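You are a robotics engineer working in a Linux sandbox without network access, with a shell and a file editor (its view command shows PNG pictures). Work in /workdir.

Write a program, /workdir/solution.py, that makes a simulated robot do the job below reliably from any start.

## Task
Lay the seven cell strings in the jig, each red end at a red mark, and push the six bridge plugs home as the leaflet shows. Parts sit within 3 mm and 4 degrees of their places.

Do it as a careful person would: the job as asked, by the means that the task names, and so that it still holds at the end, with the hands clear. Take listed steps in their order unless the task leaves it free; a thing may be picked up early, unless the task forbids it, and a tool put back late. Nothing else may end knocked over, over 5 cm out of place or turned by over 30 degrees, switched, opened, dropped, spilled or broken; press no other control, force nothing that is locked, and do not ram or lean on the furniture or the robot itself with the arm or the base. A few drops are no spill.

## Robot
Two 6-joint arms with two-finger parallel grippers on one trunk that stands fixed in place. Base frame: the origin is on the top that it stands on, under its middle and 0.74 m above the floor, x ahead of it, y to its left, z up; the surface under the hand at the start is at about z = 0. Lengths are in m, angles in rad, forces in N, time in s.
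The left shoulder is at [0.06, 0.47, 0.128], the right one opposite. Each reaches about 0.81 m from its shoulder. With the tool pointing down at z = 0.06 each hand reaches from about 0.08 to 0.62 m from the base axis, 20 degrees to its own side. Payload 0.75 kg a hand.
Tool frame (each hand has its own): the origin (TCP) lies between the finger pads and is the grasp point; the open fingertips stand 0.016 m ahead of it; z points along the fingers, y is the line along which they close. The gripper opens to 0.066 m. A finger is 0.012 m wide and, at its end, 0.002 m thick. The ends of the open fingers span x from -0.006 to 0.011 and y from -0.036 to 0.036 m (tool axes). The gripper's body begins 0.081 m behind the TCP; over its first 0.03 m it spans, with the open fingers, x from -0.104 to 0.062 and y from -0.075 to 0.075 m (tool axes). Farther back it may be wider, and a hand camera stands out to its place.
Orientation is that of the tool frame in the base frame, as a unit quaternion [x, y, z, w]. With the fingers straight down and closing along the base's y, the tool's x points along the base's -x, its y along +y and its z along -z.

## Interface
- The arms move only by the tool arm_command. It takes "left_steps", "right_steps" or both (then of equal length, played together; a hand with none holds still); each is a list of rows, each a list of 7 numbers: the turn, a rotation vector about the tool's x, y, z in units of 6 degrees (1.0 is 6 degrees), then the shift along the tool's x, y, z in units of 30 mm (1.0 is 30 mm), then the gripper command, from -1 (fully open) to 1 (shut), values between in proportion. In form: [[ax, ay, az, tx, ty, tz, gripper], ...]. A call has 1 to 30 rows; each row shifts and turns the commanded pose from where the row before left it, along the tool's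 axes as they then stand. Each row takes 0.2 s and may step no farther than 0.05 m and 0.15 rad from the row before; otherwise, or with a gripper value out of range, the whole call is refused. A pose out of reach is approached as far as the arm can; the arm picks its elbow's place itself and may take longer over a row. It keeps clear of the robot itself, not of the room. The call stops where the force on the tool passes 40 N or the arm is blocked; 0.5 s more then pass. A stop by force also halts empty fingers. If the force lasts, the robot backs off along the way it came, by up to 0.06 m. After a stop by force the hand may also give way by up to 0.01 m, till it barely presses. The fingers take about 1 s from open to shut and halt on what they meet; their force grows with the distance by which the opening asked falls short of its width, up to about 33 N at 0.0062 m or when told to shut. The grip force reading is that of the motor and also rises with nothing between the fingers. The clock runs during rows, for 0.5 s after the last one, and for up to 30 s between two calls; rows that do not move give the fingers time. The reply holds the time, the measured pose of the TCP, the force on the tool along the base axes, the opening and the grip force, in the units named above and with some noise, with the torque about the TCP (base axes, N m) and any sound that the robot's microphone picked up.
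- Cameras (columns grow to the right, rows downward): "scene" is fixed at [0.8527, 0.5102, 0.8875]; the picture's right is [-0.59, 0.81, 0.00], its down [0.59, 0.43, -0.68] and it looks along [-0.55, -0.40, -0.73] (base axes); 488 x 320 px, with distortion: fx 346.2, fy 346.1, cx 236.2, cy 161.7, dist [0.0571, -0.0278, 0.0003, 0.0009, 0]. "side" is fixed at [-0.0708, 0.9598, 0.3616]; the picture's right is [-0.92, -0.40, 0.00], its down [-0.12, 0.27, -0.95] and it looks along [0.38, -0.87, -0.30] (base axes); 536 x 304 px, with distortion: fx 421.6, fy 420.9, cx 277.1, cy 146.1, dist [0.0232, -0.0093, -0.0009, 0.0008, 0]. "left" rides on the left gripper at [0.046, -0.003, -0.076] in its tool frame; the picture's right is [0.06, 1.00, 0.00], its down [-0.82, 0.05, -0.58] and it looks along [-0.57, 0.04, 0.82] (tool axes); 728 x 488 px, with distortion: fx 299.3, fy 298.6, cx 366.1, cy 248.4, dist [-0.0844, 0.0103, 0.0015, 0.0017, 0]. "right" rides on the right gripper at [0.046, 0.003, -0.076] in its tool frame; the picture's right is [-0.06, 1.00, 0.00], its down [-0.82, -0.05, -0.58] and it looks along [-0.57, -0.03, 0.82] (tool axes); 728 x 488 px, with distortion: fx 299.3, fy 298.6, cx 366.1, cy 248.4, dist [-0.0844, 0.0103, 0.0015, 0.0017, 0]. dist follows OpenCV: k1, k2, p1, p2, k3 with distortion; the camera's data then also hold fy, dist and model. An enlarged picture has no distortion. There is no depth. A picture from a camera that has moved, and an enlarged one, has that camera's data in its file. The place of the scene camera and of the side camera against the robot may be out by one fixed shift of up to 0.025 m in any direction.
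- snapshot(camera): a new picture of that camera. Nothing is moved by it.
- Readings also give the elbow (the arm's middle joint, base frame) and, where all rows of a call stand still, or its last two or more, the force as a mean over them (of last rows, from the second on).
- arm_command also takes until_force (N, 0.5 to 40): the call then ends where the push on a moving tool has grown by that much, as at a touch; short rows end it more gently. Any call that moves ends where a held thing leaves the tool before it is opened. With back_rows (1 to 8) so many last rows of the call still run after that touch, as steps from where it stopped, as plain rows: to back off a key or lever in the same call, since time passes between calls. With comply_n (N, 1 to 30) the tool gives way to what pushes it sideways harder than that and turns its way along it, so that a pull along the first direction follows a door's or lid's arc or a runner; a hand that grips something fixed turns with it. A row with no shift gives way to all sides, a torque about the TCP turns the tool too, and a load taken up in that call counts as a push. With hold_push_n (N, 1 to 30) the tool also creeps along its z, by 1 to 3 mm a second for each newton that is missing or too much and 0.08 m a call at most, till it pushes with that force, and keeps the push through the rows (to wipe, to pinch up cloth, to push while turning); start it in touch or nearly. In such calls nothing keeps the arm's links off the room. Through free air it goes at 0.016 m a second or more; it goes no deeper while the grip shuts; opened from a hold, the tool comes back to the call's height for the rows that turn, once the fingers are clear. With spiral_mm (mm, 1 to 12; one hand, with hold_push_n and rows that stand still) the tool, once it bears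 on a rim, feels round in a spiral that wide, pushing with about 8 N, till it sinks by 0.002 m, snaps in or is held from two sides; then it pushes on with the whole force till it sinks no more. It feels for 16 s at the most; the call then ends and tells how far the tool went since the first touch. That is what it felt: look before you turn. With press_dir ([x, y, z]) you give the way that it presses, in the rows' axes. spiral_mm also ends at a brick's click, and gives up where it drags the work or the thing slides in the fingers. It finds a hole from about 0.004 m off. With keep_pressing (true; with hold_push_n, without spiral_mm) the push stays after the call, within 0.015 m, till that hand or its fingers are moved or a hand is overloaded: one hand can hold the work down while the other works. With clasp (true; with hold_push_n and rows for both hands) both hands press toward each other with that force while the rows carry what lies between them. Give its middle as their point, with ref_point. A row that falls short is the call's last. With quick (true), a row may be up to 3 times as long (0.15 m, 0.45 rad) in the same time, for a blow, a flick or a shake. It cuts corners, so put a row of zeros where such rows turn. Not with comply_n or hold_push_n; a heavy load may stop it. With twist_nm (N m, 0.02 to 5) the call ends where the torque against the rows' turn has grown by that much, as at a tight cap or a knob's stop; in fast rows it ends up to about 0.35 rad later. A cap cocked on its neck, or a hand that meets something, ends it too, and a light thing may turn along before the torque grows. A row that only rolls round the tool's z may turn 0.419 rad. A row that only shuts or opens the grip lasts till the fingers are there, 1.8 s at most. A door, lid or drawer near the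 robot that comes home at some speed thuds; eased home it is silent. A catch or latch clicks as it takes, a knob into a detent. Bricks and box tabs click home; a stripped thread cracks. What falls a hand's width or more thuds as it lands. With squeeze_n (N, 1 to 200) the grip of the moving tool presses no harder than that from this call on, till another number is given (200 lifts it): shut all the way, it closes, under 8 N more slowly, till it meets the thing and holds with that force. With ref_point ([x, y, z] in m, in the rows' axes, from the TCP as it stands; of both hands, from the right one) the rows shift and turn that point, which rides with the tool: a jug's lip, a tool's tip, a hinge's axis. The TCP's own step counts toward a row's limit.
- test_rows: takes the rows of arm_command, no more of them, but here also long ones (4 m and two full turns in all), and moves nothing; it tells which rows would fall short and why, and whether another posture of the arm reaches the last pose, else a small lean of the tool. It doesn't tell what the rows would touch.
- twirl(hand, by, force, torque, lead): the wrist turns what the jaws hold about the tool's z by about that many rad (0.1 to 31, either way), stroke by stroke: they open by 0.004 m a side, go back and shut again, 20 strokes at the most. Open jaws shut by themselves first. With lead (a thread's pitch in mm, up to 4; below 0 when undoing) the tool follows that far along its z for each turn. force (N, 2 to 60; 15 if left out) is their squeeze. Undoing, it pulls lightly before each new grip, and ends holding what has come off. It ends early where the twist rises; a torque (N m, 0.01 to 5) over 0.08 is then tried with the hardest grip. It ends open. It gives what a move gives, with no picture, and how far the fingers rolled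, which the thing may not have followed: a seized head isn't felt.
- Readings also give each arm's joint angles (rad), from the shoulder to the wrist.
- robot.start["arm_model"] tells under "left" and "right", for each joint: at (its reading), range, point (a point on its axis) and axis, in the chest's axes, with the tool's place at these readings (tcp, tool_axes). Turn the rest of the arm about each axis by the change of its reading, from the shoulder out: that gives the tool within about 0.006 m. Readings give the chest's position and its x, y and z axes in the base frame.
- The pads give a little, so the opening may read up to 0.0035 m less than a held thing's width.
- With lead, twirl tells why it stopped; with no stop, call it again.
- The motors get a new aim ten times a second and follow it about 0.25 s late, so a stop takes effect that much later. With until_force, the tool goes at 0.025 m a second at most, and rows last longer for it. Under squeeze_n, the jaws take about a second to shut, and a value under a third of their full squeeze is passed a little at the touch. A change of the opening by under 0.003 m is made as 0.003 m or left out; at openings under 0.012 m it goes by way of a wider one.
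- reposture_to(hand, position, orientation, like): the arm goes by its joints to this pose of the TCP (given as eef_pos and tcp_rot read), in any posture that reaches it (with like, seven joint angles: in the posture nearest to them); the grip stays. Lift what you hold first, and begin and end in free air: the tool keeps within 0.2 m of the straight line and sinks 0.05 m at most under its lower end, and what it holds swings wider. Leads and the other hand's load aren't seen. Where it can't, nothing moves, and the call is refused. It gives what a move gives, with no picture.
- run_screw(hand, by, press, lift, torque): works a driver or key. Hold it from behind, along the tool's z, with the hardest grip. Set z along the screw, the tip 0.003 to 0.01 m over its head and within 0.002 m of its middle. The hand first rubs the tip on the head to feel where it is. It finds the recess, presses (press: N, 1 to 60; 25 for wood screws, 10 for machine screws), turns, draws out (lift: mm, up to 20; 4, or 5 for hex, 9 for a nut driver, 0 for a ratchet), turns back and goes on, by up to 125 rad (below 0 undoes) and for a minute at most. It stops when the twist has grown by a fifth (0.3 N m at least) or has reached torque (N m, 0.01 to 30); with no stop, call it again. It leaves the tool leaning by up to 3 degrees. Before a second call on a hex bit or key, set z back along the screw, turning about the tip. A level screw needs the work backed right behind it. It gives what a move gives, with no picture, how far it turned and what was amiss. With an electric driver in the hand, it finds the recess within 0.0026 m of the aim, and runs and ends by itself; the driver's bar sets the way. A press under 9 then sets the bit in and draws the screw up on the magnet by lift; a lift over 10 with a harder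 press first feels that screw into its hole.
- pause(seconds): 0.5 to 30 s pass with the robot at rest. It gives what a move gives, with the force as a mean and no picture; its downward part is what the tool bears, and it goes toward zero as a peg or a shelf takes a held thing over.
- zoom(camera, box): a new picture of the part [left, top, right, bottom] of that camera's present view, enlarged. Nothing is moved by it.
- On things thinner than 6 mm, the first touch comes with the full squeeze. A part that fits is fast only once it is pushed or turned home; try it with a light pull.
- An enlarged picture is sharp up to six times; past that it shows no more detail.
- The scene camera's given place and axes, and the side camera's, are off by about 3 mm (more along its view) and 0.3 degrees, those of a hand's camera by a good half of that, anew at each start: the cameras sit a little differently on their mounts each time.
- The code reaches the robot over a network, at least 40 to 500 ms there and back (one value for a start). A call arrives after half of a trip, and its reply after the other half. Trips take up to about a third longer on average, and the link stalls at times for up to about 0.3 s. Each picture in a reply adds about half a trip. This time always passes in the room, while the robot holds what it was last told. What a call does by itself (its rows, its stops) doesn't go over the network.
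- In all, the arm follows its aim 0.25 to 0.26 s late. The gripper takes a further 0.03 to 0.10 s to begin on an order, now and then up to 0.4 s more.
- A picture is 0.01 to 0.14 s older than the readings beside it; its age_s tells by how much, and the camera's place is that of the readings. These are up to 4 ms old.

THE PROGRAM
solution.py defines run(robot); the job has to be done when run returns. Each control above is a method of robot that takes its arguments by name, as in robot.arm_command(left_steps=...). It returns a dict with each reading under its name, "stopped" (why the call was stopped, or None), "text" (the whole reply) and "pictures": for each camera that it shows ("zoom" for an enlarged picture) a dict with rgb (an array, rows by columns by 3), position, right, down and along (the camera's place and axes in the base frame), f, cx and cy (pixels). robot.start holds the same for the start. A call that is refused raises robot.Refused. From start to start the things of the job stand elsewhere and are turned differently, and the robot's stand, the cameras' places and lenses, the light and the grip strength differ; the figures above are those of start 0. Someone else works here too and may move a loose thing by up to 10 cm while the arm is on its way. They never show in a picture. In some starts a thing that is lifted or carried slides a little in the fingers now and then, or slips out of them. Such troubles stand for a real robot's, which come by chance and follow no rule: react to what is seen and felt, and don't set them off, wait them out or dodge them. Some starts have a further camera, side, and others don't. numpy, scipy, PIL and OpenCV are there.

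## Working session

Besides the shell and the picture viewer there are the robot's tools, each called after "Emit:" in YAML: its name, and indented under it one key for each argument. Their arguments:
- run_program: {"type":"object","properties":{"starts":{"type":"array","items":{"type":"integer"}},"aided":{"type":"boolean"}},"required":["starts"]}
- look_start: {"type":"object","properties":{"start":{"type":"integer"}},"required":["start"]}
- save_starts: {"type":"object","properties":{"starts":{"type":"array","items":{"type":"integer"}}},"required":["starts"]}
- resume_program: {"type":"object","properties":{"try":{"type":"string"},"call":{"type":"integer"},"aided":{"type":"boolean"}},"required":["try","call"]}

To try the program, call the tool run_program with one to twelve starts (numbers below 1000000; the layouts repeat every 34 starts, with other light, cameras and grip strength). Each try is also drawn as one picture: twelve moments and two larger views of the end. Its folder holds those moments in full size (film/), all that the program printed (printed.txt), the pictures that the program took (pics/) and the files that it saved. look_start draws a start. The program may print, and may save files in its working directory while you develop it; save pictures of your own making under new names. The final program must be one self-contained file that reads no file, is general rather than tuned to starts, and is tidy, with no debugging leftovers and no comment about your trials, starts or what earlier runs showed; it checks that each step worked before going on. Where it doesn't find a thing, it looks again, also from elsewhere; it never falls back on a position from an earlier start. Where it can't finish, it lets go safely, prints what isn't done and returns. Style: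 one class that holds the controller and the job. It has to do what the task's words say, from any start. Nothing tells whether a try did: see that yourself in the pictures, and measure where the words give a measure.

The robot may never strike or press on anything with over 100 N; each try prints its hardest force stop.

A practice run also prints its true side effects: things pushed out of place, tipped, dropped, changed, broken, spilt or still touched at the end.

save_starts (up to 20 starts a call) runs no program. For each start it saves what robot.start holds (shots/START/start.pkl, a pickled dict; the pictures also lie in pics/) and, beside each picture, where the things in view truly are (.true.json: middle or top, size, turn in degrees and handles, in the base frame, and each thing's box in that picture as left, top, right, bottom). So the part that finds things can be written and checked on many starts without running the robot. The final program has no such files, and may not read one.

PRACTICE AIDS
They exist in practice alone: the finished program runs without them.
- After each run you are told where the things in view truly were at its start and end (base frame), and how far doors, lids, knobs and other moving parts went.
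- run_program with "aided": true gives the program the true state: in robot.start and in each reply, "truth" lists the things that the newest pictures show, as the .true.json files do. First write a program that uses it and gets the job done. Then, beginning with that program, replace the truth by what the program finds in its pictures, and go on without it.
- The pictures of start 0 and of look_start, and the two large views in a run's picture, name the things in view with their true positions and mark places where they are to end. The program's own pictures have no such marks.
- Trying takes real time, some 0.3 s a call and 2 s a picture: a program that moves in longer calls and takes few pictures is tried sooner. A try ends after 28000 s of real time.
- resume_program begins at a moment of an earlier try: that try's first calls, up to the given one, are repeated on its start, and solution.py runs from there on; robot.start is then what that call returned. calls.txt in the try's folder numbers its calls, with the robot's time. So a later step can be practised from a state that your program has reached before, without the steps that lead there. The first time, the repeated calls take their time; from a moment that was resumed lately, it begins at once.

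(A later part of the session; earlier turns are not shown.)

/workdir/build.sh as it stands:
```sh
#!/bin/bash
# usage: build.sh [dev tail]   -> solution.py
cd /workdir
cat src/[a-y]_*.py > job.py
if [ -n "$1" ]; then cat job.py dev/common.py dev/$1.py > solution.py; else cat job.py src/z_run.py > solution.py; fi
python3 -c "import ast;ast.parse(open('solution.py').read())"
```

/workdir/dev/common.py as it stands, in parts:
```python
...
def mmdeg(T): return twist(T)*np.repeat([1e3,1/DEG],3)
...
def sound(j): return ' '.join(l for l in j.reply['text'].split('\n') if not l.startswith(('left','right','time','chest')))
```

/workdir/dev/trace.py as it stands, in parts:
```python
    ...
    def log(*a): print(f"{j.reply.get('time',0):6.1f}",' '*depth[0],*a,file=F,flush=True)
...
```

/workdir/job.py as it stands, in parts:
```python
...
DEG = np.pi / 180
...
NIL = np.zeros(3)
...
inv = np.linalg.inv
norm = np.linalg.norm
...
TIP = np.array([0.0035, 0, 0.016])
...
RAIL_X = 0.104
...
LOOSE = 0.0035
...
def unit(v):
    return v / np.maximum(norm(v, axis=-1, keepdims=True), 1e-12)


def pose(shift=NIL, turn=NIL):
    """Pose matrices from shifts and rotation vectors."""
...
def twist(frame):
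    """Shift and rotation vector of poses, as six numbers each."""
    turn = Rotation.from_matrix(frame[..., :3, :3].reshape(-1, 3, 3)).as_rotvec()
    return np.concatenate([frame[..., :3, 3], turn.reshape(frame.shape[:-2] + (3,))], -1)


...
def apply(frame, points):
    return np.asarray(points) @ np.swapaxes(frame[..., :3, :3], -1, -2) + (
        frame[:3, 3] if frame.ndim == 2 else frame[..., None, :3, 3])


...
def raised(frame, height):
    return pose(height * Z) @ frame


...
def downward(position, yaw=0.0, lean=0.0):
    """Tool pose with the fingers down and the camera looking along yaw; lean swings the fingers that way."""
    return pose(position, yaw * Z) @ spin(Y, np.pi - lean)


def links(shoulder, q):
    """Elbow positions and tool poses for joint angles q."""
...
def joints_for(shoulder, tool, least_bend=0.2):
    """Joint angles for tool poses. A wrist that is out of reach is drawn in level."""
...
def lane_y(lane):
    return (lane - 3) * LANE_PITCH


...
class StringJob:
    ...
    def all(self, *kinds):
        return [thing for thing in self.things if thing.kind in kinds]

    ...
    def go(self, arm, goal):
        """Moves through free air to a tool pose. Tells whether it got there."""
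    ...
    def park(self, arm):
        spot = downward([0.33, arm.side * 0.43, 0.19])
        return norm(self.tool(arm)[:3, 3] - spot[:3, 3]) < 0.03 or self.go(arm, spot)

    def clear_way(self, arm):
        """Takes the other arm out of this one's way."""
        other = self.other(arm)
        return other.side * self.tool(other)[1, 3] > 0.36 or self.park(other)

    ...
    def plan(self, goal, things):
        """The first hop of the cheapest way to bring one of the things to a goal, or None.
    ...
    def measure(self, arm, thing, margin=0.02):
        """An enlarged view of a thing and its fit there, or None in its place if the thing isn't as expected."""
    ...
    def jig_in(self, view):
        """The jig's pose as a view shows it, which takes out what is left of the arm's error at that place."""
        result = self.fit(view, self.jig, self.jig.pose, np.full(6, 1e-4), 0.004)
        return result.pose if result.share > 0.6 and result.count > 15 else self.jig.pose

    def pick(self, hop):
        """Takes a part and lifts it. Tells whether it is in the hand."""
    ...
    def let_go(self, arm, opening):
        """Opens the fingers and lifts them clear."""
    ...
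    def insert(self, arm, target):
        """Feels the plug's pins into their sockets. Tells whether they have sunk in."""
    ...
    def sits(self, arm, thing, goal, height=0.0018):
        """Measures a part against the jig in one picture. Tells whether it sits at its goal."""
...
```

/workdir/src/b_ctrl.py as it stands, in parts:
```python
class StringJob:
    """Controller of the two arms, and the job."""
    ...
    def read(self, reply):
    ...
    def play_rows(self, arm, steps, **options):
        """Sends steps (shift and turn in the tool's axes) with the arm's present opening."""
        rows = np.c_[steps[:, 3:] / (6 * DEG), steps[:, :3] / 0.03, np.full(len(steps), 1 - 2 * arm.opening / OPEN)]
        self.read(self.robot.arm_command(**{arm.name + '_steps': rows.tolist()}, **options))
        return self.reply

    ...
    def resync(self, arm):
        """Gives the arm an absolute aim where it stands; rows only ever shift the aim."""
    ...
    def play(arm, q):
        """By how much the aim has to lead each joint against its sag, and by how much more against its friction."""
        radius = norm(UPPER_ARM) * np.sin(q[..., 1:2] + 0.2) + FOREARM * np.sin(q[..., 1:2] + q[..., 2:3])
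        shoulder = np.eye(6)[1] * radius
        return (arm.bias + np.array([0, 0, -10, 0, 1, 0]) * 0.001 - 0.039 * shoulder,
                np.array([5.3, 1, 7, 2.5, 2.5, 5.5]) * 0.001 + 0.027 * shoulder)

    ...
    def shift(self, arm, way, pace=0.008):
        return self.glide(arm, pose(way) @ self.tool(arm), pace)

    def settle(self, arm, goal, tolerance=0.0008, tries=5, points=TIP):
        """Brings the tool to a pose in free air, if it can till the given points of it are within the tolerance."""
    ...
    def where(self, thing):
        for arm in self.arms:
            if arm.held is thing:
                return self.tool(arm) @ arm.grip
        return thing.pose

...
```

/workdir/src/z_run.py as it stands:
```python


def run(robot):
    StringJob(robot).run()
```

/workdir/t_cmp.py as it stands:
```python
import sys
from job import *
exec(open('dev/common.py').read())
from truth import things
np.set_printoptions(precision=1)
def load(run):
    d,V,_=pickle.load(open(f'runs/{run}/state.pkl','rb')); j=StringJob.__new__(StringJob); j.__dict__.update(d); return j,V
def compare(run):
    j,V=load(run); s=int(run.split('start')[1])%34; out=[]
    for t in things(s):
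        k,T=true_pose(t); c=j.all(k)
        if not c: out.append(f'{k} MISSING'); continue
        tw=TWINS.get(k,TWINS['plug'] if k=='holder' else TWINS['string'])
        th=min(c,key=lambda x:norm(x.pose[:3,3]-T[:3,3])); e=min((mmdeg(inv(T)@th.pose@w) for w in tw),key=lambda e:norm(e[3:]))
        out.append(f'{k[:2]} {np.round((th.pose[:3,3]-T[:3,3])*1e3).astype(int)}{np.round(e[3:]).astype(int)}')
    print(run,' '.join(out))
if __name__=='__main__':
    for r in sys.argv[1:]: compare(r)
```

```bash
cd /workdir && cat mont.py; ls runs/019_start1/pics | sed -n 1,400p | tr '\n' ' ' | cut -c1-3000; grep -n "hold_push_n" runs/019_start1/calls.txt | head -8 | cut -c1-400
```

```text
import sys, cv2, numpy as np
def mont(files, out, cols=2, scale=1.0):
    ims=[cv2.imread(f) if isinstance(f,str) else f for f in files]
    ims=[cv2.resize(i,None,fx=scale,fy=scale,interpolation=cv2.INTER_CUBIC if scale>1 else cv2.INTER_AREA) for i in ims]
    h=max(i.shape[0] for i in ims); w=max(i.shape[1] for i in ims)
    rows=(len(ims)+cols-1)//cols
    M=np.zeros((rows*h,cols*w,3),np.uint8)
    for k,i in enumerate(ims):
        M[(k//cols)*h:(k//cols)*h+i.shape[0],(k%cols)*w:(k%cols)*w+i.shape[1]]=i
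    cv2.imwrite(out,M)
if __name__=='__main__':
    mont(sys.argv[4:],sys.argv[1],int(sys.argv[2]),float(sys.argv[3]))
000_left.json 000_left.png 000_right.json 000_right.png 000_scene.json 000_scene.png 000_side.json 000_side.png 006_left.json 006_left.png 007_left.json 007_left.png 010_left.json 010_left.png 012_left.json 012_left.png 015_left.json 015_left.png 017_left.json 017_left.png 021_left.json 021_left.png 025_right.json 025_right.png 026_right.json 026_right.png 029_right.json 029_right.png 032_right.json 032_right.png 034_right.json 034_right.png 037_right.json 037_right.png 041_right.json 041_right.png 044_right.json 044_right.png 045_zoom.json 045_zoom.png 046_zoom.json 046_zoom.png 047_zoom.json 047_zoom.png 048_zoom.json 048_zoom.png 049_zoom.json 049_zoom.png 053_left.json 053_left.png 054_zoom.json 054_zoom.png 055_zoom.json 055_zoom.png 060_right.json 060_right.png 061_zoom.json 061_zoom.png 062_zoom.json 062_zoom.png 065_left.json 065_left.png 066_zoom.json 066_zoom.png 067_zoom.json 067_zoom.png 068_zoom.json 068_zoom.png 069_zoom.json 069_zoom.png 070_zoom.json 070_zoom.png 071_zoom.json 071_zoom.png 073_zoom.json 073_zoom.png 074_zoom.json 074_zoom.png 075_zoom.json 075_zoom.png 076_zoom.json 076_zoom.png 077_zoom.json 077_zoom.png 080_left.json 080_left.png 081_zoom.json 081_zoom.png 083_right.json 083_right.png 084_zoom.json 084_zoom.png 087_left.json 087_left.png 088_zoom.json 088_zoom.png 089_zoom.json 089_zoom.png 092_right.json 092_right.png 093_zoom.json 093_zoom.png 096_right.json 096_right.png 1000_right.json 1000_right.png 100_left.json 100_left.png 1010_zoom.json 1010_zoom.png 1012_zoom.json 1012_zoom.png 1013_right.json 1013_right.png 101_zoom.json 101_zoom.png 1022_zoom.json 1022_zoom.png 1024_zoom.json 1024_zoom.png 1027_right.json 1027_right.png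 1028_zoom.json 1028_zoom.png 1039_zoom.json 1039_zoom.png 1041_zoom.json 1041_zoom.png 104_left.json 104_left.png 1055_left.json 1055_left.png 1056_zoom.json 1056_zoom.png 1062_zoom.json 1062_zoom.png 1065_zoom.json 1065_zoom.png 106_right.json 106_right.png 1070_zoom.json 1070_zoom.png 1074_zoom.json 1074_zoom.png 1080_zoom.json 1080_zoom.png 1084_zoom.json 1084_zoom.png 1091_zoom.json 1091_zoom.png 1095_zoom.json 1095_zoom.png 109_right.json 109_right.png 1102_zoom.json 1102_zoom.png 1106_zoom.json 1106_zoom.png 110_zoom.json 110_zoom.png 1115_zoom.json 1115_zoom.png 1117_zoom.json 1117_zoom.png 1119_zoom.json 1119_zoom.png 1120_zoom.json 1120_zoom.png 1121_zoom.json 1121_zoom.png 1122_zoom.json 1122_zoom.png 1123_zoom.json 1123_zoom.png 1124_zoom.json 1124_zoom.png 1125_zoom.json 1125_zoom.png 1127_zoom.json 1127_zoom.png 1129_zoom.json 1129_zoom.png 112_right.json 112_right.png 1132_zoom.json 1132_zoom.png 1133_zoom.json 1133_zoom.png 1134_zoom.json 1134_zoom.png 1135_zoom.json 1135_zoom.png 1136_zoom.json 1136_zoom.png 1138_zoom.json 1138_zoom.png 113_zoom.json 113_zoom.png 1140_zoom.json 1140_zoom.png 1143_right.json 1143_right.png 1144_zoom.json 1144_zoom.png 1153_zoom.json 1153_zoom.png 1155_zoom.json 1155_zoom.png 1163_right.json 1163_right.png 1164_zoom.json 1164_zoom.png 11
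```

```bash
cd /workdir && awk 'NR>108 && NR<120' runs/019_start1/calls.txt | cut -c1-200; grep -n "168\.4" runs/019_start1/calls.txt | cut -c1-120; cat dev/e7.py; cat shots/1/pics/*scene.true.json | head -c 1500
```

```text
109 214.1 s arm_command
110 215.8 s arm_command
111 217.9 s arm_command
112 219.8 s arm_command
113 220.2 s zoom
114 222.7 s arm_command
115 223.1 s snapshot
116 223.7 s zoom
117 226.1 s arm_command
118 227.8 s arm_command
119 229.5 s arm_command
86:86 168.4 s arm_command
def run(robot):
    j=StringJob(robot); quick_start(j,robot); a=j.right; np.set_printoptions(precision=1); LOG=[]
    def keep(tag,v,T):
        w=SimpleNamespace(**v.__dict__); w.image=v.image[...,:3].astype(np.uint8); w.arm=None; LOG.append((tag,w,T,[s for s in j.solids(v,None)])); pickle.dump(LOG,open('log.pkl','wb'))
    # a few views of lying plugs
    for xy,yaw,lean in (((.359,-.219),30,0),((.543,-.194),40,20),((.384,-.364),0,10)):
        t=near(j,'plug',xy); j.go(a,downward(t.pose[:3,3]+[0,0,.06],yaw*DEG,lean*DEG)); v=j.look(a,corners('plug',t.pose,.012)); keep('lying',v,t.pose)
    t=near(j,'plug',(.425,-.326)); truth=t.pose.copy()
    if t.pose[0,0]<0: t.pose=t.pose@spin(Z,np.pi); truth=t.pose.copy()
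    g=downward([.002,0,.011],0,35*DEG)@pose(-TIP)
    j.set_opening(a,.048); j.go(a,t.pose@g@pose(-.035*Z))
    v=j.look(a,corners('plug',t.pose,.012)); r=j.fit(v,t,t.pose,[.004,.004,.001,.01,.01,.05],.008); t.pose=r.pose; keep('standing',v,t.pose)
    G=t.pose@g; j.settle(a,G@pose(-.015*Z),.001); j.settle(a,G)
    j.set_opening(a,0); a.held=t; a.grip=inv(j.tool(a))@t.pose
    for h in (.012,.04): j.glide(a,pose(h*Z)@G,.008)
    def inhand(v):
        r=j.fit(v,t,j.where(t),[.002]*3+[.04]*3,.004); print('  in hand',round(r.share,2),r.count,mmdeg(inv(j.where(t))@r.pose)); a.grip=inv(j.tool(a))@r.pose; keep('hand',v,r.pose); return r
    v=j.look(a,corners('plug',j.where(t))); inhand(v)
    slot=pose(socket_centres()[0]); J=j.jig.pose
    j.go(a,pose(.035*Z)@J@slot@inv(a.grip))
    def see():
        v=j.look(a,np.r_[corners('plug',j.where(t)),apply(J@slot,[[0,.04,0],[0,-.04,0],[-.015,0,0]])]); r=inhand(v)
        rj=j.fit(v,j.jig,j.jig.pose,np.full(6,1e-4),.003); shot(j,v,(t,r),(j.jig,rj)); print('  jig',round(rj.share,2),rj.count,mmdeg(inv(j.jig.pose@slot)@rj.pose@slot)); return rj.pose
    def at(tag): print(tag,mmdeg(inv(J@slot)@j.where(t)@pose(-.015*Z)),'F',a.force,sound(j))
    for dx,dy in((-2.5,-2),):
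        j.settle(a,pose(.018*Z)@J@slot@inv(a.grip)); J=see(); S=J@slot@pose([dx*MM,dy*MM,0])
        j.settle(a,pose(.0165*Z)@S@inv(a.grip),.0005); at(f'hover {dx} {dy}')
        down=(inv(links(a.shoulder,a.aim)[1])[:3,:3]@-Z).tolist()
        j.read(robot.arm_command(right_steps=[[0,0,0,0,0,0,1]]*3,hold_push_n=12,spiral_mm=4,press_dir=down)); at('spiral')
        see()
        for f in (15,20,25,30):
            j.read(robot.arm_command(right_steps=[[0,0,0,0,0,0,1]]*8,hold_push_n=f,press_dir=down)); at(f'push {f}')
        see(); a.aim=a.q.copy(); a.synced=False; j.resync(a); at('resync')
    j.set_opening(a,.04); t.pose=j.where(t); a.held=None; j.glide(a,j.tool(a)@pose(-.04*Z))
    def seated():
        v=j.look(a,corners('plug',t.pose,.02)); r=j.fit(v,t,t.pose,[.002]*3+[.03]*3,.003); rj=j.fit(v,j.jig,j.jig.pose,np.full(6,1e-4),.003); shot(j,v,(t,r),(j.jig,rj)); keep('seated',v,r.pose)
        print('seated',r.share,r.count,mmdeg(inv(rj.pose@slot)@r.pose))
    seated()
    j.set_opening(a,0); P=downward(apply(J@slot,[0,0,.024]),0,0)@pose(-TIP); j.go(a,pose(.02*Z)@P); j.settle(a,pose(.005*Z)@P)
    for f in (10,20,30):
        j.read(robot.arm_command(right_steps=[[0,0,0,0,0,0,1]]*8,hold_push_n=f)); print('press',f,mmdeg(inv(J@slot)@j.tool(a)@pose(TIP))[:3],a.force,sound(j))
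    a.aim=a.q.copy(); a.synced=False; j.resync(a); j.glide(a,pose(.03*Z)@P); j.set_opening(a,.06); j.go(a,t.pose@g@pose(-.04*Z)); seated(); j.park(a)
{"time_s": 0.0, "things": [{"name": "short cell string", "centre": [0.323, 0.459, 0.011], "size": [0.04, 0.17, 0.021], "yaw": 88.0, "tilt": 0, "foot_top_z": [0.0, 0.021], "box": [364, 224, 397, 291]}, {"name": "short cell string", "centre": [0.314, 0.376, 0.011], "size": [0.04, 0.17, 0.021], "yaw": 96.0, "tilt": 0, "foot_top_z": [0.0, 0.021], "box": [333, 209, 360, 274]}, {"name": "short cell string", "centre": [0.235, 0.296, 0.011], "size": [0.04, 0.17, 0.021], "yaw": 88.0, "tilt": 0, "foot_top_z": [0.0, 0.021], "box": [306, 180, 340, 233]}, {"name": "short cell string", "centre": [0.194, 0.222, 0.011], "size": [0.04, 0.17, 0.021], "yaw": -87.0, "tilt": 0, "foot_top_z": [0.0, 0.021], "box": [285, 161, 315, 212]}, {"name": "short cell string", "centre": [0.279, -0.216, 0.011], "size": [0.04, 0.17, 0.021], "yaw": 96.0, "tilt": 0, "foot_top_z": [0.0, 0.021], "box": [129, 138, 168, 184]}, {"name": "short cell string", "centre": [0.262, -0.32, 0.011], "size": [0.04, 0.17, 0.021], "yaw": -96.0, "tilt": 0, "foot_top_z": [0.0, 0.021], "box": [98, 126, 147, 167]}, {"name": "short cell string", "centre": [0.262, -0.488, 0.011], "size": [0.04, 0.17, 0.021], "yaw": -141.0, "tilt": 0, "foot_top_z": [0.0, 0.021], "box": [48, 121, 107, 142]}, {"name": "bridge plug", "centre": [0.422, -0.277, 0.027], "size": [0.03, 0.012, 0.039], "yaw": -89.0, "tilt": 0, "foot_top_z": [0.007, 0.046], "box": [93, 175, 106, 186]}, {"name": "bridge plug", "centre": [0.566, -0.222, 0.006], "size": [0.03, 0.012,
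```

```bash
cd /workdir && sed -n 82,90p runs/019_start1/calls.txt | cut -c1-200; head -3 runs/019_start1/calls.txt; ls -la runs/019_start1/*.pkl; cat t_plan.py | head -20
```

```text
82 159.6 s arm_command
83 160.0 s snapshot
84 163.4 s arm_command
85 163.8 s snapshot
86 168.4 s arm_command
87 168.8 s snapshot
88 169.4 s zoom
89 176.0 s arm_command
90 176.3 s snapshot
1 1.0 s reposture_to
2 2.1 s reposture_to
3 5.2 s arm_command
-rw-r--r-- 1 agent agent 11498616 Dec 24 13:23 runs/019_start1/start.pkl
-rw-r--r-- 1 agent agent 11500759 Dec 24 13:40 runs/019_start1/state.pkl
from t_cmp import *
for run in sys.argv[1:]:
    j,V=load(run)
    for g in j.goals:
        for step in range(4):
            t0=time.time(); th=[t for t in j.all(g.kind) if t.goal is None]; h=j.plan(g,th)
            if h is None: print(g.name,'NO PLAN',[t.pose[:3,3]*1e3 for t in th]); break
            lean=np.degrees(np.arctan2(h.grasp[0,2],-h.grasp[2,2]))
            print(g.name,h.arm.name,h.source[:3,3]*1e3,'->',h.target[:3,3]*1e3,'lean',round(lean),'cost',round(h.cost,2),h.stop and h.stop.name,round(time.time()-t0,1),'s')
            h.thing.pose=h.target
            if h.stop is g: h.thing.goal=g; break
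```

```bash
cd /workdir && cat >> dev/common.py <<'EOF'
def restore(j,robot,path):
    d=pickle.load(open('/workdir/runs/'+path,'rb'))[0]; j.__dict__.update(d); j.robot=robot; j.read(robot.start)
def truth_near(j,arm,p):
    r=j.robot.snapshot(camera=arm.name); T=r.get('truth'); T=T['things'] if isinstance(T,dict) else T
    T=[t for t in T or [] if t['name']=='bridge plug']
    if not T: return None
    t=min(T,key=lambda t:norm(np.array(t['centre'])[:2]-p[:2])); return t['centre'],t['yaw'],t['tilt'],t['foot_top_z']
EOF
cat > dev/p1.py <<'EOF'
def run(robot):
    np.set_printoptions(precision=1); j=StringJob(robot); restore(j,robot,'019_start1/start.pkl'); LOG=[]
    G=[g for g in j.goals if g.kind=='plug']
    for gi,mode in ((0,'plain'),(1,'inward'),(3,'plain')):
        g=G[gi]; hop=j.plan(g,[t for t in j.all('plug') if t.goal is None]); a=hop.arm; t=hop.thing
        print('==',g.name,mode,a.name,'lean',round(np.degrees(np.arctan2(hop.grasp[0,2],-hop.grasp[2,2]))),j.pick(hop))
        hop=j.plan(g,[t]); target=hop.target
        j.go(a,raised(target,.022)@inv(a.grip)); v,r=j.measure(a,t,.03); target=j.jig_in(v)@inv(j.jig.pose)@target; home=raised(target,-LOOSE)
        def at(tag):
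            print(f'{tag:10s}',mmdeg(pose(-home[:3,3])@j.where(t)@inv(home)@pose(home[:3,3])),'F',a.force,'T',np.round(j.reply[a.name+'_ft_torque'],2).tolist(),sound(j)[:150])
        j.insert(a,target); at('insert'); print('   ',truth_near(j,a,home[:3,3]))
        radial=unit((home[:3,3]-a.shoulder)*[1,1,0])
        way=unit(-Z-(0.25 if mode=='inward' else 0)*radial)
        for f in (12,16,20,25,30):
            axes=links(a.shoulder,a.aim)[1][:3,:3]
            j.play_rows(a,np.zeros((8,6)),hold_push_n=f,press_dir=(way@axes).tolist()); at(f'push {f}')
            if 'snap' in j.reply['text']: break
        print('   ',truth_near(j,a,home[:3,3]))
        j.resync(a); at('resync'); j.measure(a,t); at('measured')
        j.let_go(a,.042); print('sits',j.sits(a,t,g),mmdeg(inv(j.jig.pose@g.place)@t.pose),truth_near(j,a,home[:3,3])); t.goal=g
    j.park(a)
EOF
./build.sh p1
```

```text
(no output)
```

Emit:
resume_program:
  try: "019_start1"
  call: 86
  aided: true

```text
start 1: the program crashed; ended at 169 s after 0 calls; force stops 0; side effects: none; picture: runs/020_start1/film.png
truly, at the start (base frame, m): short cell string middle [0.323, 0.459, 0.011], turned 88.0 degrees; short cell string middle [0.314, 0.376, 0.011], turned 96.0 degrees; short cell string middle [0.235, 0.296, 0.011], turned 88.0 degrees; short cell string middle [0.194, 0.222, 0.011], turned -87.0 degrees; short cell string middle [0.279, -0.216, 0.011], turned 96.0 degrees; short cell string middle [0.262, -0.32, 0.011], turned -96.0 degrees; short cell string middle [0.262, -0.488, 0.011], turned -141.0 degrees; bridge plug middle [0.422, -0.277, 0.027], turned -89.0 degrees; bridge plug middle [0.566, -0.222, 0.006], turned -86.0 degrees; bridge plug middle [0.423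, -0.339, 0.027], turned -89.0 degrees; bridge plug middle [0.494, -0.189, 0.006], turned -131.0 degrees; bridge plug middle [0.425, -0.401, 0.027], turned -89.0 degrees; bridge plug middle [0.606, -0.293, 0.006], turned 167.0 degrees; leaflet middle [0.57, 0.183, 0.133], turned -89.0 degrees; bridge plug holder middle [0.445, -0.339, 0.011], turned -89.0 degrees
truly, at the end (base frame, m): short cell string middle [0.323, 0.459, 0.011], turned 88.0 degrees; short cell string middle [0.314, 0.376, 0.011], turned 96.0 degrees; short cell string middle [0.235, 0.296, 0.011], turned 88.0 degrees; short cell string middle [0.194, 0.222, 0.011], turned -87.0 degrees; short cell string middle [0.279, -0.216, 0.011], turned 96.0 degrees; short cell string middle [0.262, -0.32, 0.011], turned -96.0 degrees; short cell string middle [0.262, -0.488, 0.011], turned -141.0 degrees; bridge plug middle [0.422, -0.277, 0.027], turned -89.0 degrees; bridge plug middle [0.566, -0.222, 0.006], turned -86.0 degrees; bridge plug middle [0.423, -0.339, 0.027], turned -89.0 degrees; bridge plug middle [0.494, -0.189, 0.006], turned -131.0 degrees; bridge plug middle [0.425, -0.401, 0.027], turned -89.0 degrees; bridge plug middle [0.606, -0.293, 0.006], turned 167.0 degrees; bridge plug holder middle [0.445, -0.339, 0.011], turned -89.0 degrees; leaflet middle [0.57, 0.183, 0.133], turned -89.0 degrees
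Traceback (most recent call last):
  File "solution.py", line 1563, in run
    np.set_printoptions(precision=1); j=StringJob(robot); restore(j,robot,'019_start1/start.pkl'); LOG=[]
                                        ~~~~~~~~~^^^^^^^
  File "solution.py", line 504, in __init__
    self.left, self.right = self.arms = [self.new_arm(name) for name in ('left', 'right')]
                                         ~~~~~~~~~~~~^^^^^^
  File "solution.py", line 527, in new_arm
    mount = inv(tool) @ camera_pose(start['pictures'][name])
                                    ~~~~~~~~~~~~~~~~~^^^^^^
KeyError: 'left'
```

```bash
cd /workdir && python3 - <<'EOF'
s=open('dev/common.py').read()
s=s.replace("""def restore(j,robot,path):
    d=pickle.load(open('/workdir/runs/'+path,'rb'))[0]; j.__dict__.update(d); j.robot=robot; j.read(robot.start)""","""def restore(robot,path):
    j=StringJob.__new__(StringJob); d=pickle.load(open('/workdir/runs/'+path,'rb'))[0]; j.__dict__.update(d); j.robot=robot; j.read(robot.start); return j""")
open('dev/common.py','w').write(s)
s=open('dev/p1.py').read()
s=s.replace("j=StringJob(robot); restore(j,robot,'019_start1/start.pkl')","j=restore(robot,'019_start1/start.pkl')")
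open('dev/p1.py','w').write(s)
EOF
./build.sh p1
```

```text
(no output)
```

Emit:
resume_program:
  try: "019_start1"
  call: 86
  aided: true

```text
start 1: the program ran to its end; ended at 396 s after 98 calls; force stops 0; side effects: none; picture: runs/021_start1/film.png
truly, at the start (base frame, m): short cell string middle [0.323, 0.459, 0.011], turned 88.0 degrees; short cell string middle [0.314, 0.376, 0.011], turned 96.0 degrees; short cell string middle [0.235, 0.296, 0.011], turned 88.0 degrees; short cell string middle [0.194, 0.222, 0.011], turned -87.0 degrees; short cell string middle [0.279, -0.216, 0.011], turned 96.0 degrees; short cell string middle [0.262, -0.32, 0.011], turned -96.0 degrees; short cell string middle [0.262, -0.488, 0.011], turned -141.0 degrees; bridge plug middle [0.422, -0.277, 0.027], turned -89.0 degrees; bridge plug middle [0.566, -0.222, 0.006], turned -86.0 degrees; bridge plug middle [0.423, -0.339, 0.027], turned -89.0 degrees; bridge plug middle [0.494, -0.189, 0.006], turned -131.0 degrees; bridge plug middle [0.425, -0.401, 0.027], turned -89.0 degrees; bridge plug middle [0.606, -0.293, 0.006], turned 167.0 degrees; leaflet middle [0.57, 0.183, 0.133], turned -89.0 degrees; bridge plug holder middle [0.445, -0.339, 0.011], turned -89.0 degrees
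truly, at the end (base frame, m): short cell string middle [0.323, 0.459, 0.011], turned 88.0 degrees; short cell string middle [0.314, 0.376, 0.011], turned 96.0 degrees; short cell string middle [0.235, 0.296, 0.011], turned 88.0 degrees; short cell string middle [0.194, 0.222, 0.011], turned -87.0 degrees; short cell string middle [0.279, -0.216, 0.011], turned 96.0 degrees; short cell string middle [0.262, -0.32, 0.011], turned -96.0 degrees; short cell string middle [0.262, -0.488, 0.011], turned -141.0 degrees; bridge plug middle [0.412, -0.066, 0.04], turned -90.0 degrees; bridge plug middle [0.566, -0.222, 0.006], turned -86.0 degrees; bridge plug middle [0.414, 0.024, 0.033], turned 90.0 degrees; bridge plug middle [0.494, -0.189, 0.006], turned -131.0 degrees; bridge plug middle [0.206, -0.11, 0.028], turned -90.0 degrees; bridge plug middle [0.606, -0.293, 0.006], turned 167.0 degrees; bridge plug holder middle [0.445, -0.34, 0.011], turned -89.0 degrees; leaflet middle [0.57, 0.183, 0.133], turned -89.0 degrees
push 12    [ 1.3  0.3  9.3  2.6 -2.8  1.8] F [-3.8 -2.7 13.4] T [-0.54, 0.22, -0.28] 
push 16    [ 2.6  0.5  9.4  3.  -3.1  1.7] F [-6.4 -5.9 18.6] T [-0.59, 0.31, -0.29] 
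push 20    [ 5.2  1.2  8.2  3.5 -3.5  1.5] F [-5.  -5.3 20.2] T [-0.64, 0.24, -0.4] 
push 25    [ 9.1  1.   5.7  4.1 -4.1  1.5] F [ -8.3 -10.8  25.9] T [-0.78, 0.28, -0.55] 
push 30    [14.5  1.5  0.8  4.3 -4.9  1.9] F [ -8.4 -10.9  32. ] T [-0.93, 0.2, -0.4] 
    ([0.422, -0.066, 0.037], -90.0, 27, [0.017, 0.058])
resync     [15.1  1.6  1.   4.4 -4.9  1.9] F [0.  1.5 1.1] T [0.02, -0.05, -0.21] 
measured   [15.1  1.1  6.4  2.3 -4.4  2.6] F [0.  1.5 1.1] T [0.02, -0.05, -0.21] 
sits False [-1.3 -0.  11.8 -0.2 -6.  -0.2] ([0.412, -0.066, 0.04], -90.0, 7, [0.02, 0.06])
== bridge plug 2 inward right lean 35 True
insert     [ 0.4 -0.1  7.8  1.3  3.9  0.9] F [-2.2 -4.1 -1.6] T [0.04, -0.16, -0.01] 
    ([0.415, 0.024, 0.038], 91.0, 4, [0.018, 0.058])
push 12    [ 0.9 -0.6  8.5  2.7  2.7  1.3] F [ 0.8  2.8 14.4] T [-0.38, 0.15, -0.19] 
push 16    [ 1.1 -0.8  7.9  3.1  2.4  1.3] F [-2.3 -1.1 17.4] T [-0.46, 0.17, -0.28] 
push 20    [0.5 0.2 8.7 3.8 1.8 1.7] F [-2.6 -0.8 21.4] T [-0.54, 0.17, -0.39] 
push 25    [0.9 0.4 3.7 4.4 1.4 1.8] F [-4.4 -3.3 26.6] T [-0.58, 0.07, -0.41] 
push 30    [2.2 0.4 1.4 4.7 0.6 2.4] F [-4.7 -2.3 32.9] T [-0.84, 0.08, -0.34] 
    ([0.415, 0.024, 0.033], 90.0, 4, [0.012, 0.053])
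resync     [ 2.4 -0.1  2.2  4.9  0.8  2.2] F [-3.5 -7.9 -2.1] T [0.17, -0.21, -0.01] 
measured   [ 1.5 -0.4  3.7  3.8  1.9  0.6] F [-3.5 -7.9 -2.1] T [0.17, -0.21, -0.01] 
sits False [ 0.8 -0.6  4.5  3.4 -0.2 -0.3] ([0.414, 0.024, 0.033], 90.0, 4, [0.012, 0.053])
== bridge plug 4 plain right lean 20 True
insert     [-0.9  1.   8.2  0.  -3.5 -0.7] F [ 0.1  1.7 -1. ] T [0.06, 0.06, 0.18] 
    ([0.205, -0.11, 0.038], -91.0, 4, [0.018, 0.058])
push 12    [-0.8  0.7  4.7  0.3 -3.8 -0.3] F [-3.1 -5.8 16.5] T [-0.56, 0.22, 0.14] 
push 16    [-0.5  1.1  4.4  0.4 -3.9 -0.3] F [-3.5 -6.5 18.5] T [-0.55, 0.22, 0.12] 
push 20    [ 0.   0.8  3.9  0.4 -4.1 -0.3] F [-3.1 -6.3 21.3] T [-0.68, 0.21, 0.07] 
push 25    [ 1.9  0.7 -2.9  0.7 -4.2 -0.4] F [ -4.9 -11.6  28.7] T [-0.78, 0.23, 0.02] heard: snap
    ([0.206, -0.11, 0.027], -90.0, 0, [0.008, 0.047])
resync     [ 1.9  0.7 -2.9  0.7 -4.2 -0.4] F [0.2 2.1 0.4] T [0.02, 0.07, 0.05] 
measured   [ 0.4  0.5 -2.4  0.1  0.8  0.3] F [0.2 2.1 0.4] T [0.02, 0.07, 0.05] 
sits False [ 0.9  0.3 -1.7 -0.5  1.2 -0.3] ([0.206, -0.11, 0.028], -90.0, 0, [0.008, 0.047])
```

```bash
cd /workdir && head -12 runs/021_start1/printed.txt | cut -c1-200; cat > dev/p2.py <<'EOF'
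def run(robot):
    np.set_printoptions(precision=1); j=restore(robot,'019_start1/start.pkl'); LOG=[]; rng=np.random.default_rng(0)
    for a,p,yaw,lean in ((j.right,[.36,-.12,0],0,0),(j.right,[.2,-.02,0],0,25),(j.left,[.41,.1,0],0,20)):
        j.clear_way(a); a.opening=0
        spot=apply(j.jig.pose,[RAIL_X*np.sign(p[0]-.3),lane_y(round(p[1]/.045)+3),0])
        T=downward(spot,yaw*DEG,lean*DEG)@pose(-TIP); j.go(a,raised(T,.02)); j.settle(a,raised(T,.002))
        base=links(a.shoulder,a.aim)[1]
        def goto(six):
            goal=pose(six[:3])@base@pose(NIL,six[3:]); cur=links(a.shoulder,a.aim)[1]
            j.play_rows(a,np.array([twist(inv(cur)@goal)]+[np.zeros(6)]*4)); a.aim=joints_for(a.shoulder,goal)
            LOG.append((a.name,a.aim.copy(),a.q.copy(),a.force.copy(),np.array(j.reply[a.name+'_ft_torque']),j.reply['stopped']))
            return j.reply['stopped']
        d=0
        while a.force[2]<22 and d<.04:
            d+=.004; st=goto(np.r_[0,0,-d,NIL]); print(round(d*1e3),a.force,(a.aim-a.q)*1e3,st)
            if st: break
        for k in range(10):
            if goto(np.r_[rng.uniform(-.004,.004,2),-d*rng.uniform(.6,1),rng.uniform(-.03,.03,3)]): print('stopped'); break
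        j.resync(a); j.shift(a,.03*Z); j.park(a)
    pickle.dump(LOG,open('log.pkl','wb'))
EOF
./build.sh p2
```

```text
== bridge plug 1 plain right lean 35 True
insert     [-0.8 -0.8  9.4  2.1 -2.   1.6] F [ 0.7 -0.8 -2.5] T [0.14, 0.0, -0.07] 
    ([0.413, -0.066, 0.039], -88.0, 4, [0.019, 0.06])
push 12    [ 1.3  0.3  9.3  2.6 -2.8  1.8] F [-3.8 -2.7 13.4] T [-0.54, 0.22, -0.28] 
push 16    [ 2.6  0.5  9.4  3.  -3.1  1.7] F [-6.4 -5.9 18.6] T [-0.59, 0.31, -0.29] 
push 20    [ 5.2  1.2  8.2  3.5 -3.5  1.5] F [-5.  -5.3 20.2] T [-0.64, 0.24, -0.4] 
push 25    [ 9.1  1.   5.7  4.1 -4.1  1.5] F [ -8.3 -10.8  25.9] T [-0.78, 0.28, -0.55] 
push 30    [14.5  1.5  0.8  4.3 -4.9  1.9] F [ -8.4 -10.9  32. ] T [-0.93, 0.2, -0.4] 
    ([0.422, -0.066, 0.037], -90.0, 27, [0.017, 0.058])
resync     [15.1  1.6  1.   4.4 -4.9  1.9] F [0.  1.5 1.1] T [0.02, -0.05, -0.21] 
measured   [15.1  1.1  6.4  2.3 -4.4  2.6] F [0.  1.5 1.1] T [0.02, -0.05, -0.21] 
sits False [-1.3 -0.  11.8 -0.2 -6.  -0.2] ([0.412, -0.066, 0.04], -90.0, 7, [0.02, 0.06])
```

Emit:
resume_program:
  try: "019_start1"
  call: 86

```text
start 1: the program ran to its end; ended at 318 s after 73 calls; force stops 0; side effects: none; picture: runs/022_start1/film.png
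truly, at the start (base frame, m): short cell string middle [0.323, 0.459, 0.011], turned 88.0 degrees; short cell string middle [0.314, 0.376, 0.011], turned 96.0 degrees; short cell string middle [0.235, 0.296, 0.011], turned 88.0 degrees; short cell string middle [0.194, 0.222, 0.011], turned -87.0 degrees; short cell string middle [0.279, -0.216, 0.011], turned 96.0 degrees; short cell string middle [0.262, -0.32, 0.011], turned -96.0 degrees; short cell string middle [0.262, -0.488, 0.011], turned -141.0 degrees; bridge plug middle [0.422, -0.277, 0.027], turned -89.0 degrees; bridge plug middle [0.566, -0.222, 0.006], turned -86.0 degrees; bridge plug middle [0.423, -0.339, 0.027], turned -89.0 degrees; bridge plug middle [0.494, -0.189, 0.006], turned -131.0 degrees; bridge plug middle [0.425, -0.401, 0.027], turned -89.0 degrees; bridge plug middle [0.606, -0.293, 0.006], turned 167.0 degrees; leaflet middle [0.57, 0.183, 0.133], turned -89.0 degrees; bridge plug holder middle [0.445, -0.339, 0.011], turned -89.0 degrees
truly, at the end (base frame, m): short cell string middle [0.323, 0.459, 0.011], turned 88.0 degrees; short cell string middle [0.314, 0.376, 0.011], turned 96.0 degrees; short cell string middle [0.235, 0.296, 0.011], turned 88.0 degrees; short cell string middle [0.194, 0.222, 0.011], turned -87.0 degrees; short cell string middle [0.279, -0.216, 0.011], turned 96.0 degrees; short cell string middle [0.262, -0.32, 0.011], turned -96.0 degrees; short cell string middle [0.262, -0.488, 0.011], turned -141.0 degrees; bridge plug middle [0.422, -0.277, 0.027], turned -89.0 degrees; bridge plug middle [0.566, -0.222, 0.006], turned -86.0 degrees; bridge plug middle [0.423, -0.339, 0.027], turned -89.0 degrees; bridge plug middle [0.494, -0.189,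 0.006], turned -131.0 degrees; bridge plug middle [0.425, -0.401, 0.027], turned -89.0 degrees; bridge plug middle [0.606, -0.293, 0.006], turned 167.0 degrees; bridge plug holder middle [0.445, -0.339, 0.011], turned -89.0 degrees; leaflet middle [0.57, 0.183, 0.133], turned -89.0 degrees
4 [ 6.7  6.3 -2.8] [ -2.7 -35.   -1.4  -1.4  -5.9   5.5] None
8 [ 7.3  6.  -1.3] [ -2.7 -28.6   1.   -0.9  -4.7   4.1] None
12 [4.4 3.7 0.3] [ -2.7 -24.    2.3  -0.4  -4.5   2.7] None
16 [2.8 3.1 1.7] [ -2.7 -19.3   3.3   0.   -7.1   1.3] None
20 [1.9 2.1 3.1] [ -2.7 -14.4   0.1   0.6  -3.7  -0.1] None
24 [0.6 0.3 5.8] [ -2.7 -11.5   2.8   1.1  -7.3  -1.5] None
28 [-0.3 -0.4 10.9] [ -2.7  -6.4   8.2   1.6 -15.7  -2.9] None
32 [ 1.1  1.1 15.7] [ -2.7   3.9   6.4   2.2 -17.1  -4.3] None
36 [-1.5 -1.5 19.3] [ -2.7  11.2   6.5   2.7 -20.4  -5.7] None
40 [-3.  -3.5 23. ] [ -2.7  20.7   7.3   1.3 -27.6  -5.1] None
4 [-2.  -7.4  5.9] [ -6.1  -3.2 -13.4  -3.   -4.2   0.5] None
8 [-2.3 -7.8 10.4] [ -6.1   2.6  -8.8  -2.7 -12.9   3.6] None
12 [-4.2 -9.6 15.4] [ -7.1   8.6  -4.3  -0.5 -22.6   3.8] None
16 [-4.3 -9.1 20.8] [ -7.1  13.6  -0.1   0.6 -32.2   5. ] None
20 [-5.5 -9.9 24.6] [ -9.1  19.8   1.9   1.7 -39.7   7.3] None
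4 [-4.7  2.2 13.1] [ 11.7   0.1   5.4   4.7 -25.3  -7.4] None
8 [-5.3  3.2 19. ] [ 11.7   7.1   7.8   7.6 -31.  -11.1] None
12 [-8.   5.  22.4] [ 11.7  17.2   5.    7.6 -33.7  -9.8] None
```

```bash
cd /workdir && cat > t_k.py <<'EOF'
import pickle,sys; from job import *
np.set_printoptions(precision=3,suppress=True,linewidth=170)
L=pickle.load(open('runs/022_start1/log.pkl','rb'))
def jac(sh,q):
    T=links(sh,q)[1]; J=[]
    for i in range(6):
        T2=links(sh,q+1e-6*np.eye(6)[i])[1]
        J.append(np.r_[(T2-T)[:3,3],Rotation.from_matrix(T2[:3,:3]@T[:3,:3].T).as_rotvec()]/1e-6)
    return np.array(J).T
rows=[]
for n,aim,q,F,T,st in L:
    sh=np.array([.06,.47 if n=='left' else -.47,.128]); tau=-jac(sh,q).T@np.r_[F,T]; rows.append((aim-q,tau,q))
D=np.array([r[0] for r in rows]); TAU=np.array([r[1] for r in rows]); Q=np.array([r[2] for r in rows])
grp=np.r_[0,np.cumsum(abs(np.diff(Q,axis=0)).max(1)>.2)]
for i in range(6):
    A=np.c_[D[:,i],np.eye(3)[grp]]; x=np.linalg.lstsq(A,TAU[:,i],rcond=None)[0]; r=TAU[:,i]-A@x
    print(i,'K',round(x[0],1),'zero at mrad',-x[1:]/x[0]*1e3,'res',r.std().round(3),'range',np.ptp(D[:,i]).round(4))
    for g in range(3):
        m=grp==g; print('    ',np.polyfit(D[m,i],TAU[m,i],1),end='')
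    print()
for g in range(3): print(Q[grp==g][0], StringJob.play(SimpleNamespace(bias=np.zeros(6)),Q[grp==g][0]))
EOF
python3 t_k.py
```

```text
0 K 69.0 zero at mrad [-2.649  0.162 -1.48 ] res 0.404 range 0.0312
     [56.357  0.154]     [62.629 -0.057]     [97.018 -0.261]
1 K 193.4 zero at mrad [-28.469 -23.902 -24.397] res 1.373 range 0.0623
     [203.196   5.519]     [249.542   3.901]     [40.867  7.03 ]
2 K 212.0 zero at mrad [-11.941  -7.099 -13.225] res 1.0 range 0.0295
     [188.447   2.571]     [234.704   1.571]     [205.924   2.781]
3 K 10.7 zero at mrad [ 10.712 -29.599  11.974] res 0.199 range 0.0232
     [ 5.005 -0.124]     [35.289  0.296]     [-5.276 -0.065]
4 K 36.1 zero at mrad [-3.428 44.397 22.707] res 1.116 range 0.0494
     [82.72  0.56]     [ 9.808 -2.295]     [ 1.948 -1.426]
5 K 13.1 zero at mrad [-5.304 -7.058  0.581] res 0.064 range 0.0291
     [11.748  0.068]     [10.966  0.105]     [16.348  0.005]
[0.703 0.557 1.363 0.122 1.241 0.677] (array([ 0.   , -0.019, -0.01 ,  0.   ,  0.001,  0.   ]), array([0.005, 0.014, 0.007, 0.003, 0.003, 0.005]))
[ 1.4    0.524  1.501 -0.368  1.141  1.599] (array([ 0.   , -0.018, -0.01 ,  0.   ,  0.001,  0.   ]), array([0.005, 0.014, 0.007, 0.003, 0.003, 0.005]))
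[-0.937  0.518  1.504  0.351  0.922 -1.14 ] (array([ 0.   , -0.018, -0.01 ,  0.   ,  0.001,  0.   ]), array([0.005, 0.014, 0.007, 0.003, 0.003, 0.005]))
```

```bash
cd /workdir && cat >> t_k.py <<'EOF'
np.set_printoptions(precision=2)
for k in range(len(D)): print(grp[k],np.round(D[k]*1e3,1),TAU[k],L[k][3],L[k][4])
EOF
python3 t_k.py | tail -48 | cut -c1-170
```

```text
0 [ -2.7 -35.   -1.4  -1.4  -5.9   5.5] [-0.15 -0.73  1.91 -0.13  1.75  0.12] [ 6.7  6.3 -2.8] [0.01 0.11 0.13]
0 [ -2.7 -28.6   1.   -0.9  -4.7   4.1] [ 0.21 -0.01  2.37 -0.02  1.77  0.07] [ 7.3  6.  -1.3] [-0.05  0.11  0.08]
0 [ -2.7 -24.    2.3  -0.4  -4.5   2.7] [ 0.08  0.5   1.72 -0.05  1.03  0.05] [4.4 3.7 0.3] [-0.05  0.1   0.06]
0 [ -2.7 -19.3   3.3   0.   -7.1   1.3] [-0.22  1.09  1.66 -0.16  0.74  0.03] [2.8 3.1 1.7] [-0.05  0.06  0.04]
0 [ -2.7 -14.4   0.1   0.6  -3.7  -0.1] [-0.17  1.66  1.64 -0.11  0.47  0.04] [1.9 2.1 3.1] [-0.08  0.05  0.05]
0 [ -2.7 -11.5   2.8   1.1  -7.3  -1.5] [ 0.02  2.8   1.73 -0.05  0.03  0.06] [0.6 0.3 5.8] [-0.08  0.06  0.07]
0 [ -2.7  -6.4   8.2   1.6 -15.7  -2.9] [-0.06  5.05  2.67 -0.11 -0.34  0.07] [-0.3 -0.4 10.9] [-0.21  0.15  0.1 ]
0 [ -2.7   3.9   6.4   2.2 -17.1  -4.3] [-0.16  7.48  4.56 -0.22 -0.01  0.09] [ 1.1  1.1 15.7] [-0.31  0.2   0.13]
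0 [ -2.7  11.2   6.5   2.7 -20.4  -5.7] [-0.07  8.87  4.39 -0.17 -0.78  0.07] [-1.5 -1.5 19.3] [-0.39  0.22  0.11]
0 [ -2.7  20.7   7.3   1.3 -27.6  -5.1] [ 0.19 10.37  4.6  -0.2  -1.33  0.  ] [-3.  -3.5 23. ] [-0.41  0.33  0.06]
0 [-6.  -2.9 -5.4 -0.8  7.5 -5.4] [ 0.26  3.32  2.82 -0.05  0.69 -0.06] [2.9 2.1 6.3] [-0.16 -0.04 -0.05]
0 [ 0.1 12.1 -4.8 -6.4 -9.8 -7.3] [ 0.41  5.16  0.19 -0.01 -2.13 -0.09] [-7.4 -7.8 12.3] [ 0.03  0.   -0.09]
0 [-10.1  11.7   6.6  -0.6 -15.8  -4.2] [-0.18  8.6   4.38 -0.35 -0.66  0.02] [-1.3 -0.9 18.6] [-0.36  0.21  0.07]
0 [ 2.8 -6.1 -3.4 -7.1  9.7  8.2] [ 0.46  4.09  4.63 -0.02  1.68  0.2 ] [7.3 4.9 7. ] [-0.07  0.05  0.21]
0 [ -1.6  24.2  -4.2 -12.3 -12.3   6.6] [-0.43  8.84  0.64 -0.2  -3.38  0.18] [-12.9 -11.3  20.9] [ 0.05 -0.04  0.17]
0 [-4.4 -3.7 -2.2 -6.2 -3.7 -8.6] [-0.55  4.96  2.94 -0.42 -0.1  -0.09] [-0.2  1.5 10.5] [-0.22  0.16 -0.06]
0 [  1.6  18.2   5.1   4.3 -31.   -6. ] [ 0.39 11.37  4.39 -0.05 -2.04  0.11] [-4.5 -5.8 25.8] [-0.53  0.44  0.19]
0 [-3.1  4.1 -2.9 -6.3 -3.8  3.8] [-0.18  5.27  1.82 -0.13 -1.    0.15] [-3.3 -3.  11.8] [-0.05  0.13  0.16]
0 [  5.1  14.8   4.7   3.5 -13.4  -3.2] [ 0.54  8.88  3.93 -0.01 -1.15  0.03] [-2.  -3.6 19.7] [-0.42  0.25  0.09]
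0 [-2.5  1.7  3.4 -8.  -0.3  2.1] [ 0.14  6.86  4.73 -0.18  0.48  0.1 ] [ 2.7  1.8 13.9] [-0.13  0.19  0.12]
1 [ -6.1  -3.2 -13.4  -3.   -4.2   0.5] [ 0.12  1.95 -0.99 -0.07 -1.65  0.08] [-2.  -7.4  5.9] [-0.12  0.13  0.04]
1 [ -6.1   2.6  -8.8  -2.7 -12.9   3.6] [-0.01  3.99  0.04  0.2  -1.8   0.15] [-2.3 -7.8 10.4] [-0.17  0.1   0.1 ]
1 [ -7.1   8.6  -4.3  -0.5 -22.6   3.8] [-0.65  6.17  0.73  0.16 -2.19  0.19] [-4.2 -9.6 15.4] [-0.16  0.14  0.14]
1 [ -7.1  13.6  -0.1   0.6 -32.2   5. ] [-0.72  8.49  2.06  0.48 -2.42  0.23] [-4.3 -9.1 20.8] [-0.43  0.15  0.09]
1 [ -9.1  19.8   1.9   1.7 -39.7   7.3] [-1.16 10.06  2.64  0.51 -2.74  0.29] [-5.5 -9.9 24.6] [-0.56  0.17  0.1 ]
1 [ -5.4   7.4   2.1  -3.  -16.9  11.6] [-0.14  5.44  0.89  0.36 -1.64  0.2 ] [-2.4 -8.  13.1] [0.02 0.12 0.21]
1 [ -4.   11.7  -1.    6.1 -38.8   9. ] [-0.11  7.77  1.94  0.72 -2.32  0.26] [-2.7 -8.1 19.3] [-0.6   0.09  0.06]
1 [ -6.8  22.3 -15.4   4.7 -23.1   6.5] [-0.28  6.79 -2.04 -0.01 -4.32  0.21] [ -6.9 -21.3  18.5] [0.04 0.02 0.23]
1 [-14.4  18.7   2.   -3.5 -32.   -0.7] [-1.24  8.53  1.17  0.05 -2.86  0.04] [ -6.8 -12.7  20.9] [-0.14  0.05 -0.01]
1 [ -5.8  20.2  -8.    1.5 -23.9   9.7] [ 0.14  7.6  -0.98  0.32 -4.03  0.18] [ -5.4 -19.3  19.8] [0.06 0.04 0.21]
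1 [-13.   13.  -11.8  -1.4 -22.3   4.8] [-0.1   5.54 -2.18 -0.06 -4.01  0.05] [ -6.2 -19.4  15.3] [ 0.08 -0.05  0.08]
1 [ -0.4  17.1   5.2  -1.1 -38.3   7.9] [-0.55  9.24  2.69  0.58 -2.38  0.08] [-4.  -8.3 22. ] [-0.41  0.12 -0.07]
1 [ -9.4   9.8  -0.1  -2.7 -34.5  17.7] [-1.47  7.48  2.47  0.43 -1.72  0.29] [-4.6 -5.1 18. ] [-0.55  0.    0.12]
1 [ -0.7  11.4   5.4   7.9 -29.   -3.4] [-0.31  8.29  3.18  0.81 -1.55  0.06] [-2.5 -5.  19.4] [-0.47 -0.08 -0.1 ]
1 [-11.2  19.6   2.6   8.1 -25.8   2.2] [-1.05  9.24  1.68  0.41 -2.69  0.21] [ -6.  -12.6  22.3] [-0.18 -0.03  0.16]
2 [ 11.7   0.1   5.4   4.7 -25.3  -7.4] [ 1.01  5.91  2.24 -0.11 -0.74 -0.09] [-4.7  2.2 13.1] [0.31 0.29 0.02]
2 [ 11.7   7.1   7.8   7.6 -31.  -11.1] [ 0.9   8.62  3.49 -0.36 -0.97 -0.15] [-5.3  3.2 19. ] [0.47 0.46 0.01]
2 [ 11.7  17.2   5.    7.6 -33.7  -9.8] [ 1.28 10.    3.51 -0.26 -1.47 -0.15] [-8.   5.  22.4] [0.53 0.53 0.03]
2 [  9.   18.5   0.6   7.2 -26.9 -11.3] [ 1.31  9.96  3.34 -0.27 -1.53 -0.18] [-8.4  5.4 22.5] [0.55 0.55 0.01]
2 [ 14.7  22.1 -21.2  -1.3 -11.6   3.9] [ 0.29  6.41 -1.69  0.17 -3.47  0.02] [-14.8  15.3  16.1] [0.01 0.03 0.03]
2 [ 16.4  15.1  -5.5   1.1 -19.6   1.8] [ 1.09  6.7  -0.08  0.21 -2.43 -0.04] [-12.2  10.3  15.9] [ 0.06  0.13 -0.02]
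2 [ 16.8  18.   -8.   -0.3 -27.1 -11.1] [ 0.97  8.81  2.69 -0.37 -1.61 -0.24] [-7.6  5.7 20. ] [ 0.57  0.38 -0.06]
2 [11.   7.9  2.8 11.  -5.6 -0.4] [1.43 7.23 4.65 0.02 0.59 0.19] [-1.9 -2.7 14.5] [0.15 0.33 0.24]
2 [ 5.4 12.9 -8.4 -4.1  1.6  0.3] [-0.65  5.43  0.67 -0.36 -1.42 -0.07] [-5.6  8.3 12.3] [-0.05  0.1  -0.1 ]
2 [ 14.2  27.3 -17.6   2.2 -16.   -4.5] [ 0.77  7.58 -1.33  0.18 -3.63 -0.2 ] [-16.   15.9  18.8] [ 0.04  0.23 -0.2 ]
2 [14.1 13.9  3.2  6.5 -9.4  4. ] [ 1.34  7.89  4.7  -0.22  0.32  0.12] [-2.5 -1.7 16. ] [0.22 0.26 0.21]
2 [ 15.8  15.6  -1.1   5.4 -25.2  -9.4] [ 1.98  8.54  3.54 -0.08 -0.69 -0.09] [-7.1  1.9 18.6] [0.46 0.31 0.07]
2 [ 16.4  21.4 -12.4   3.7  -1.3   2.5] [ 1.27  6.37  0.24  0.33 -1.92  0.08] [-11.4   8.6  14.8] [0.01 0.09 0.08]
```

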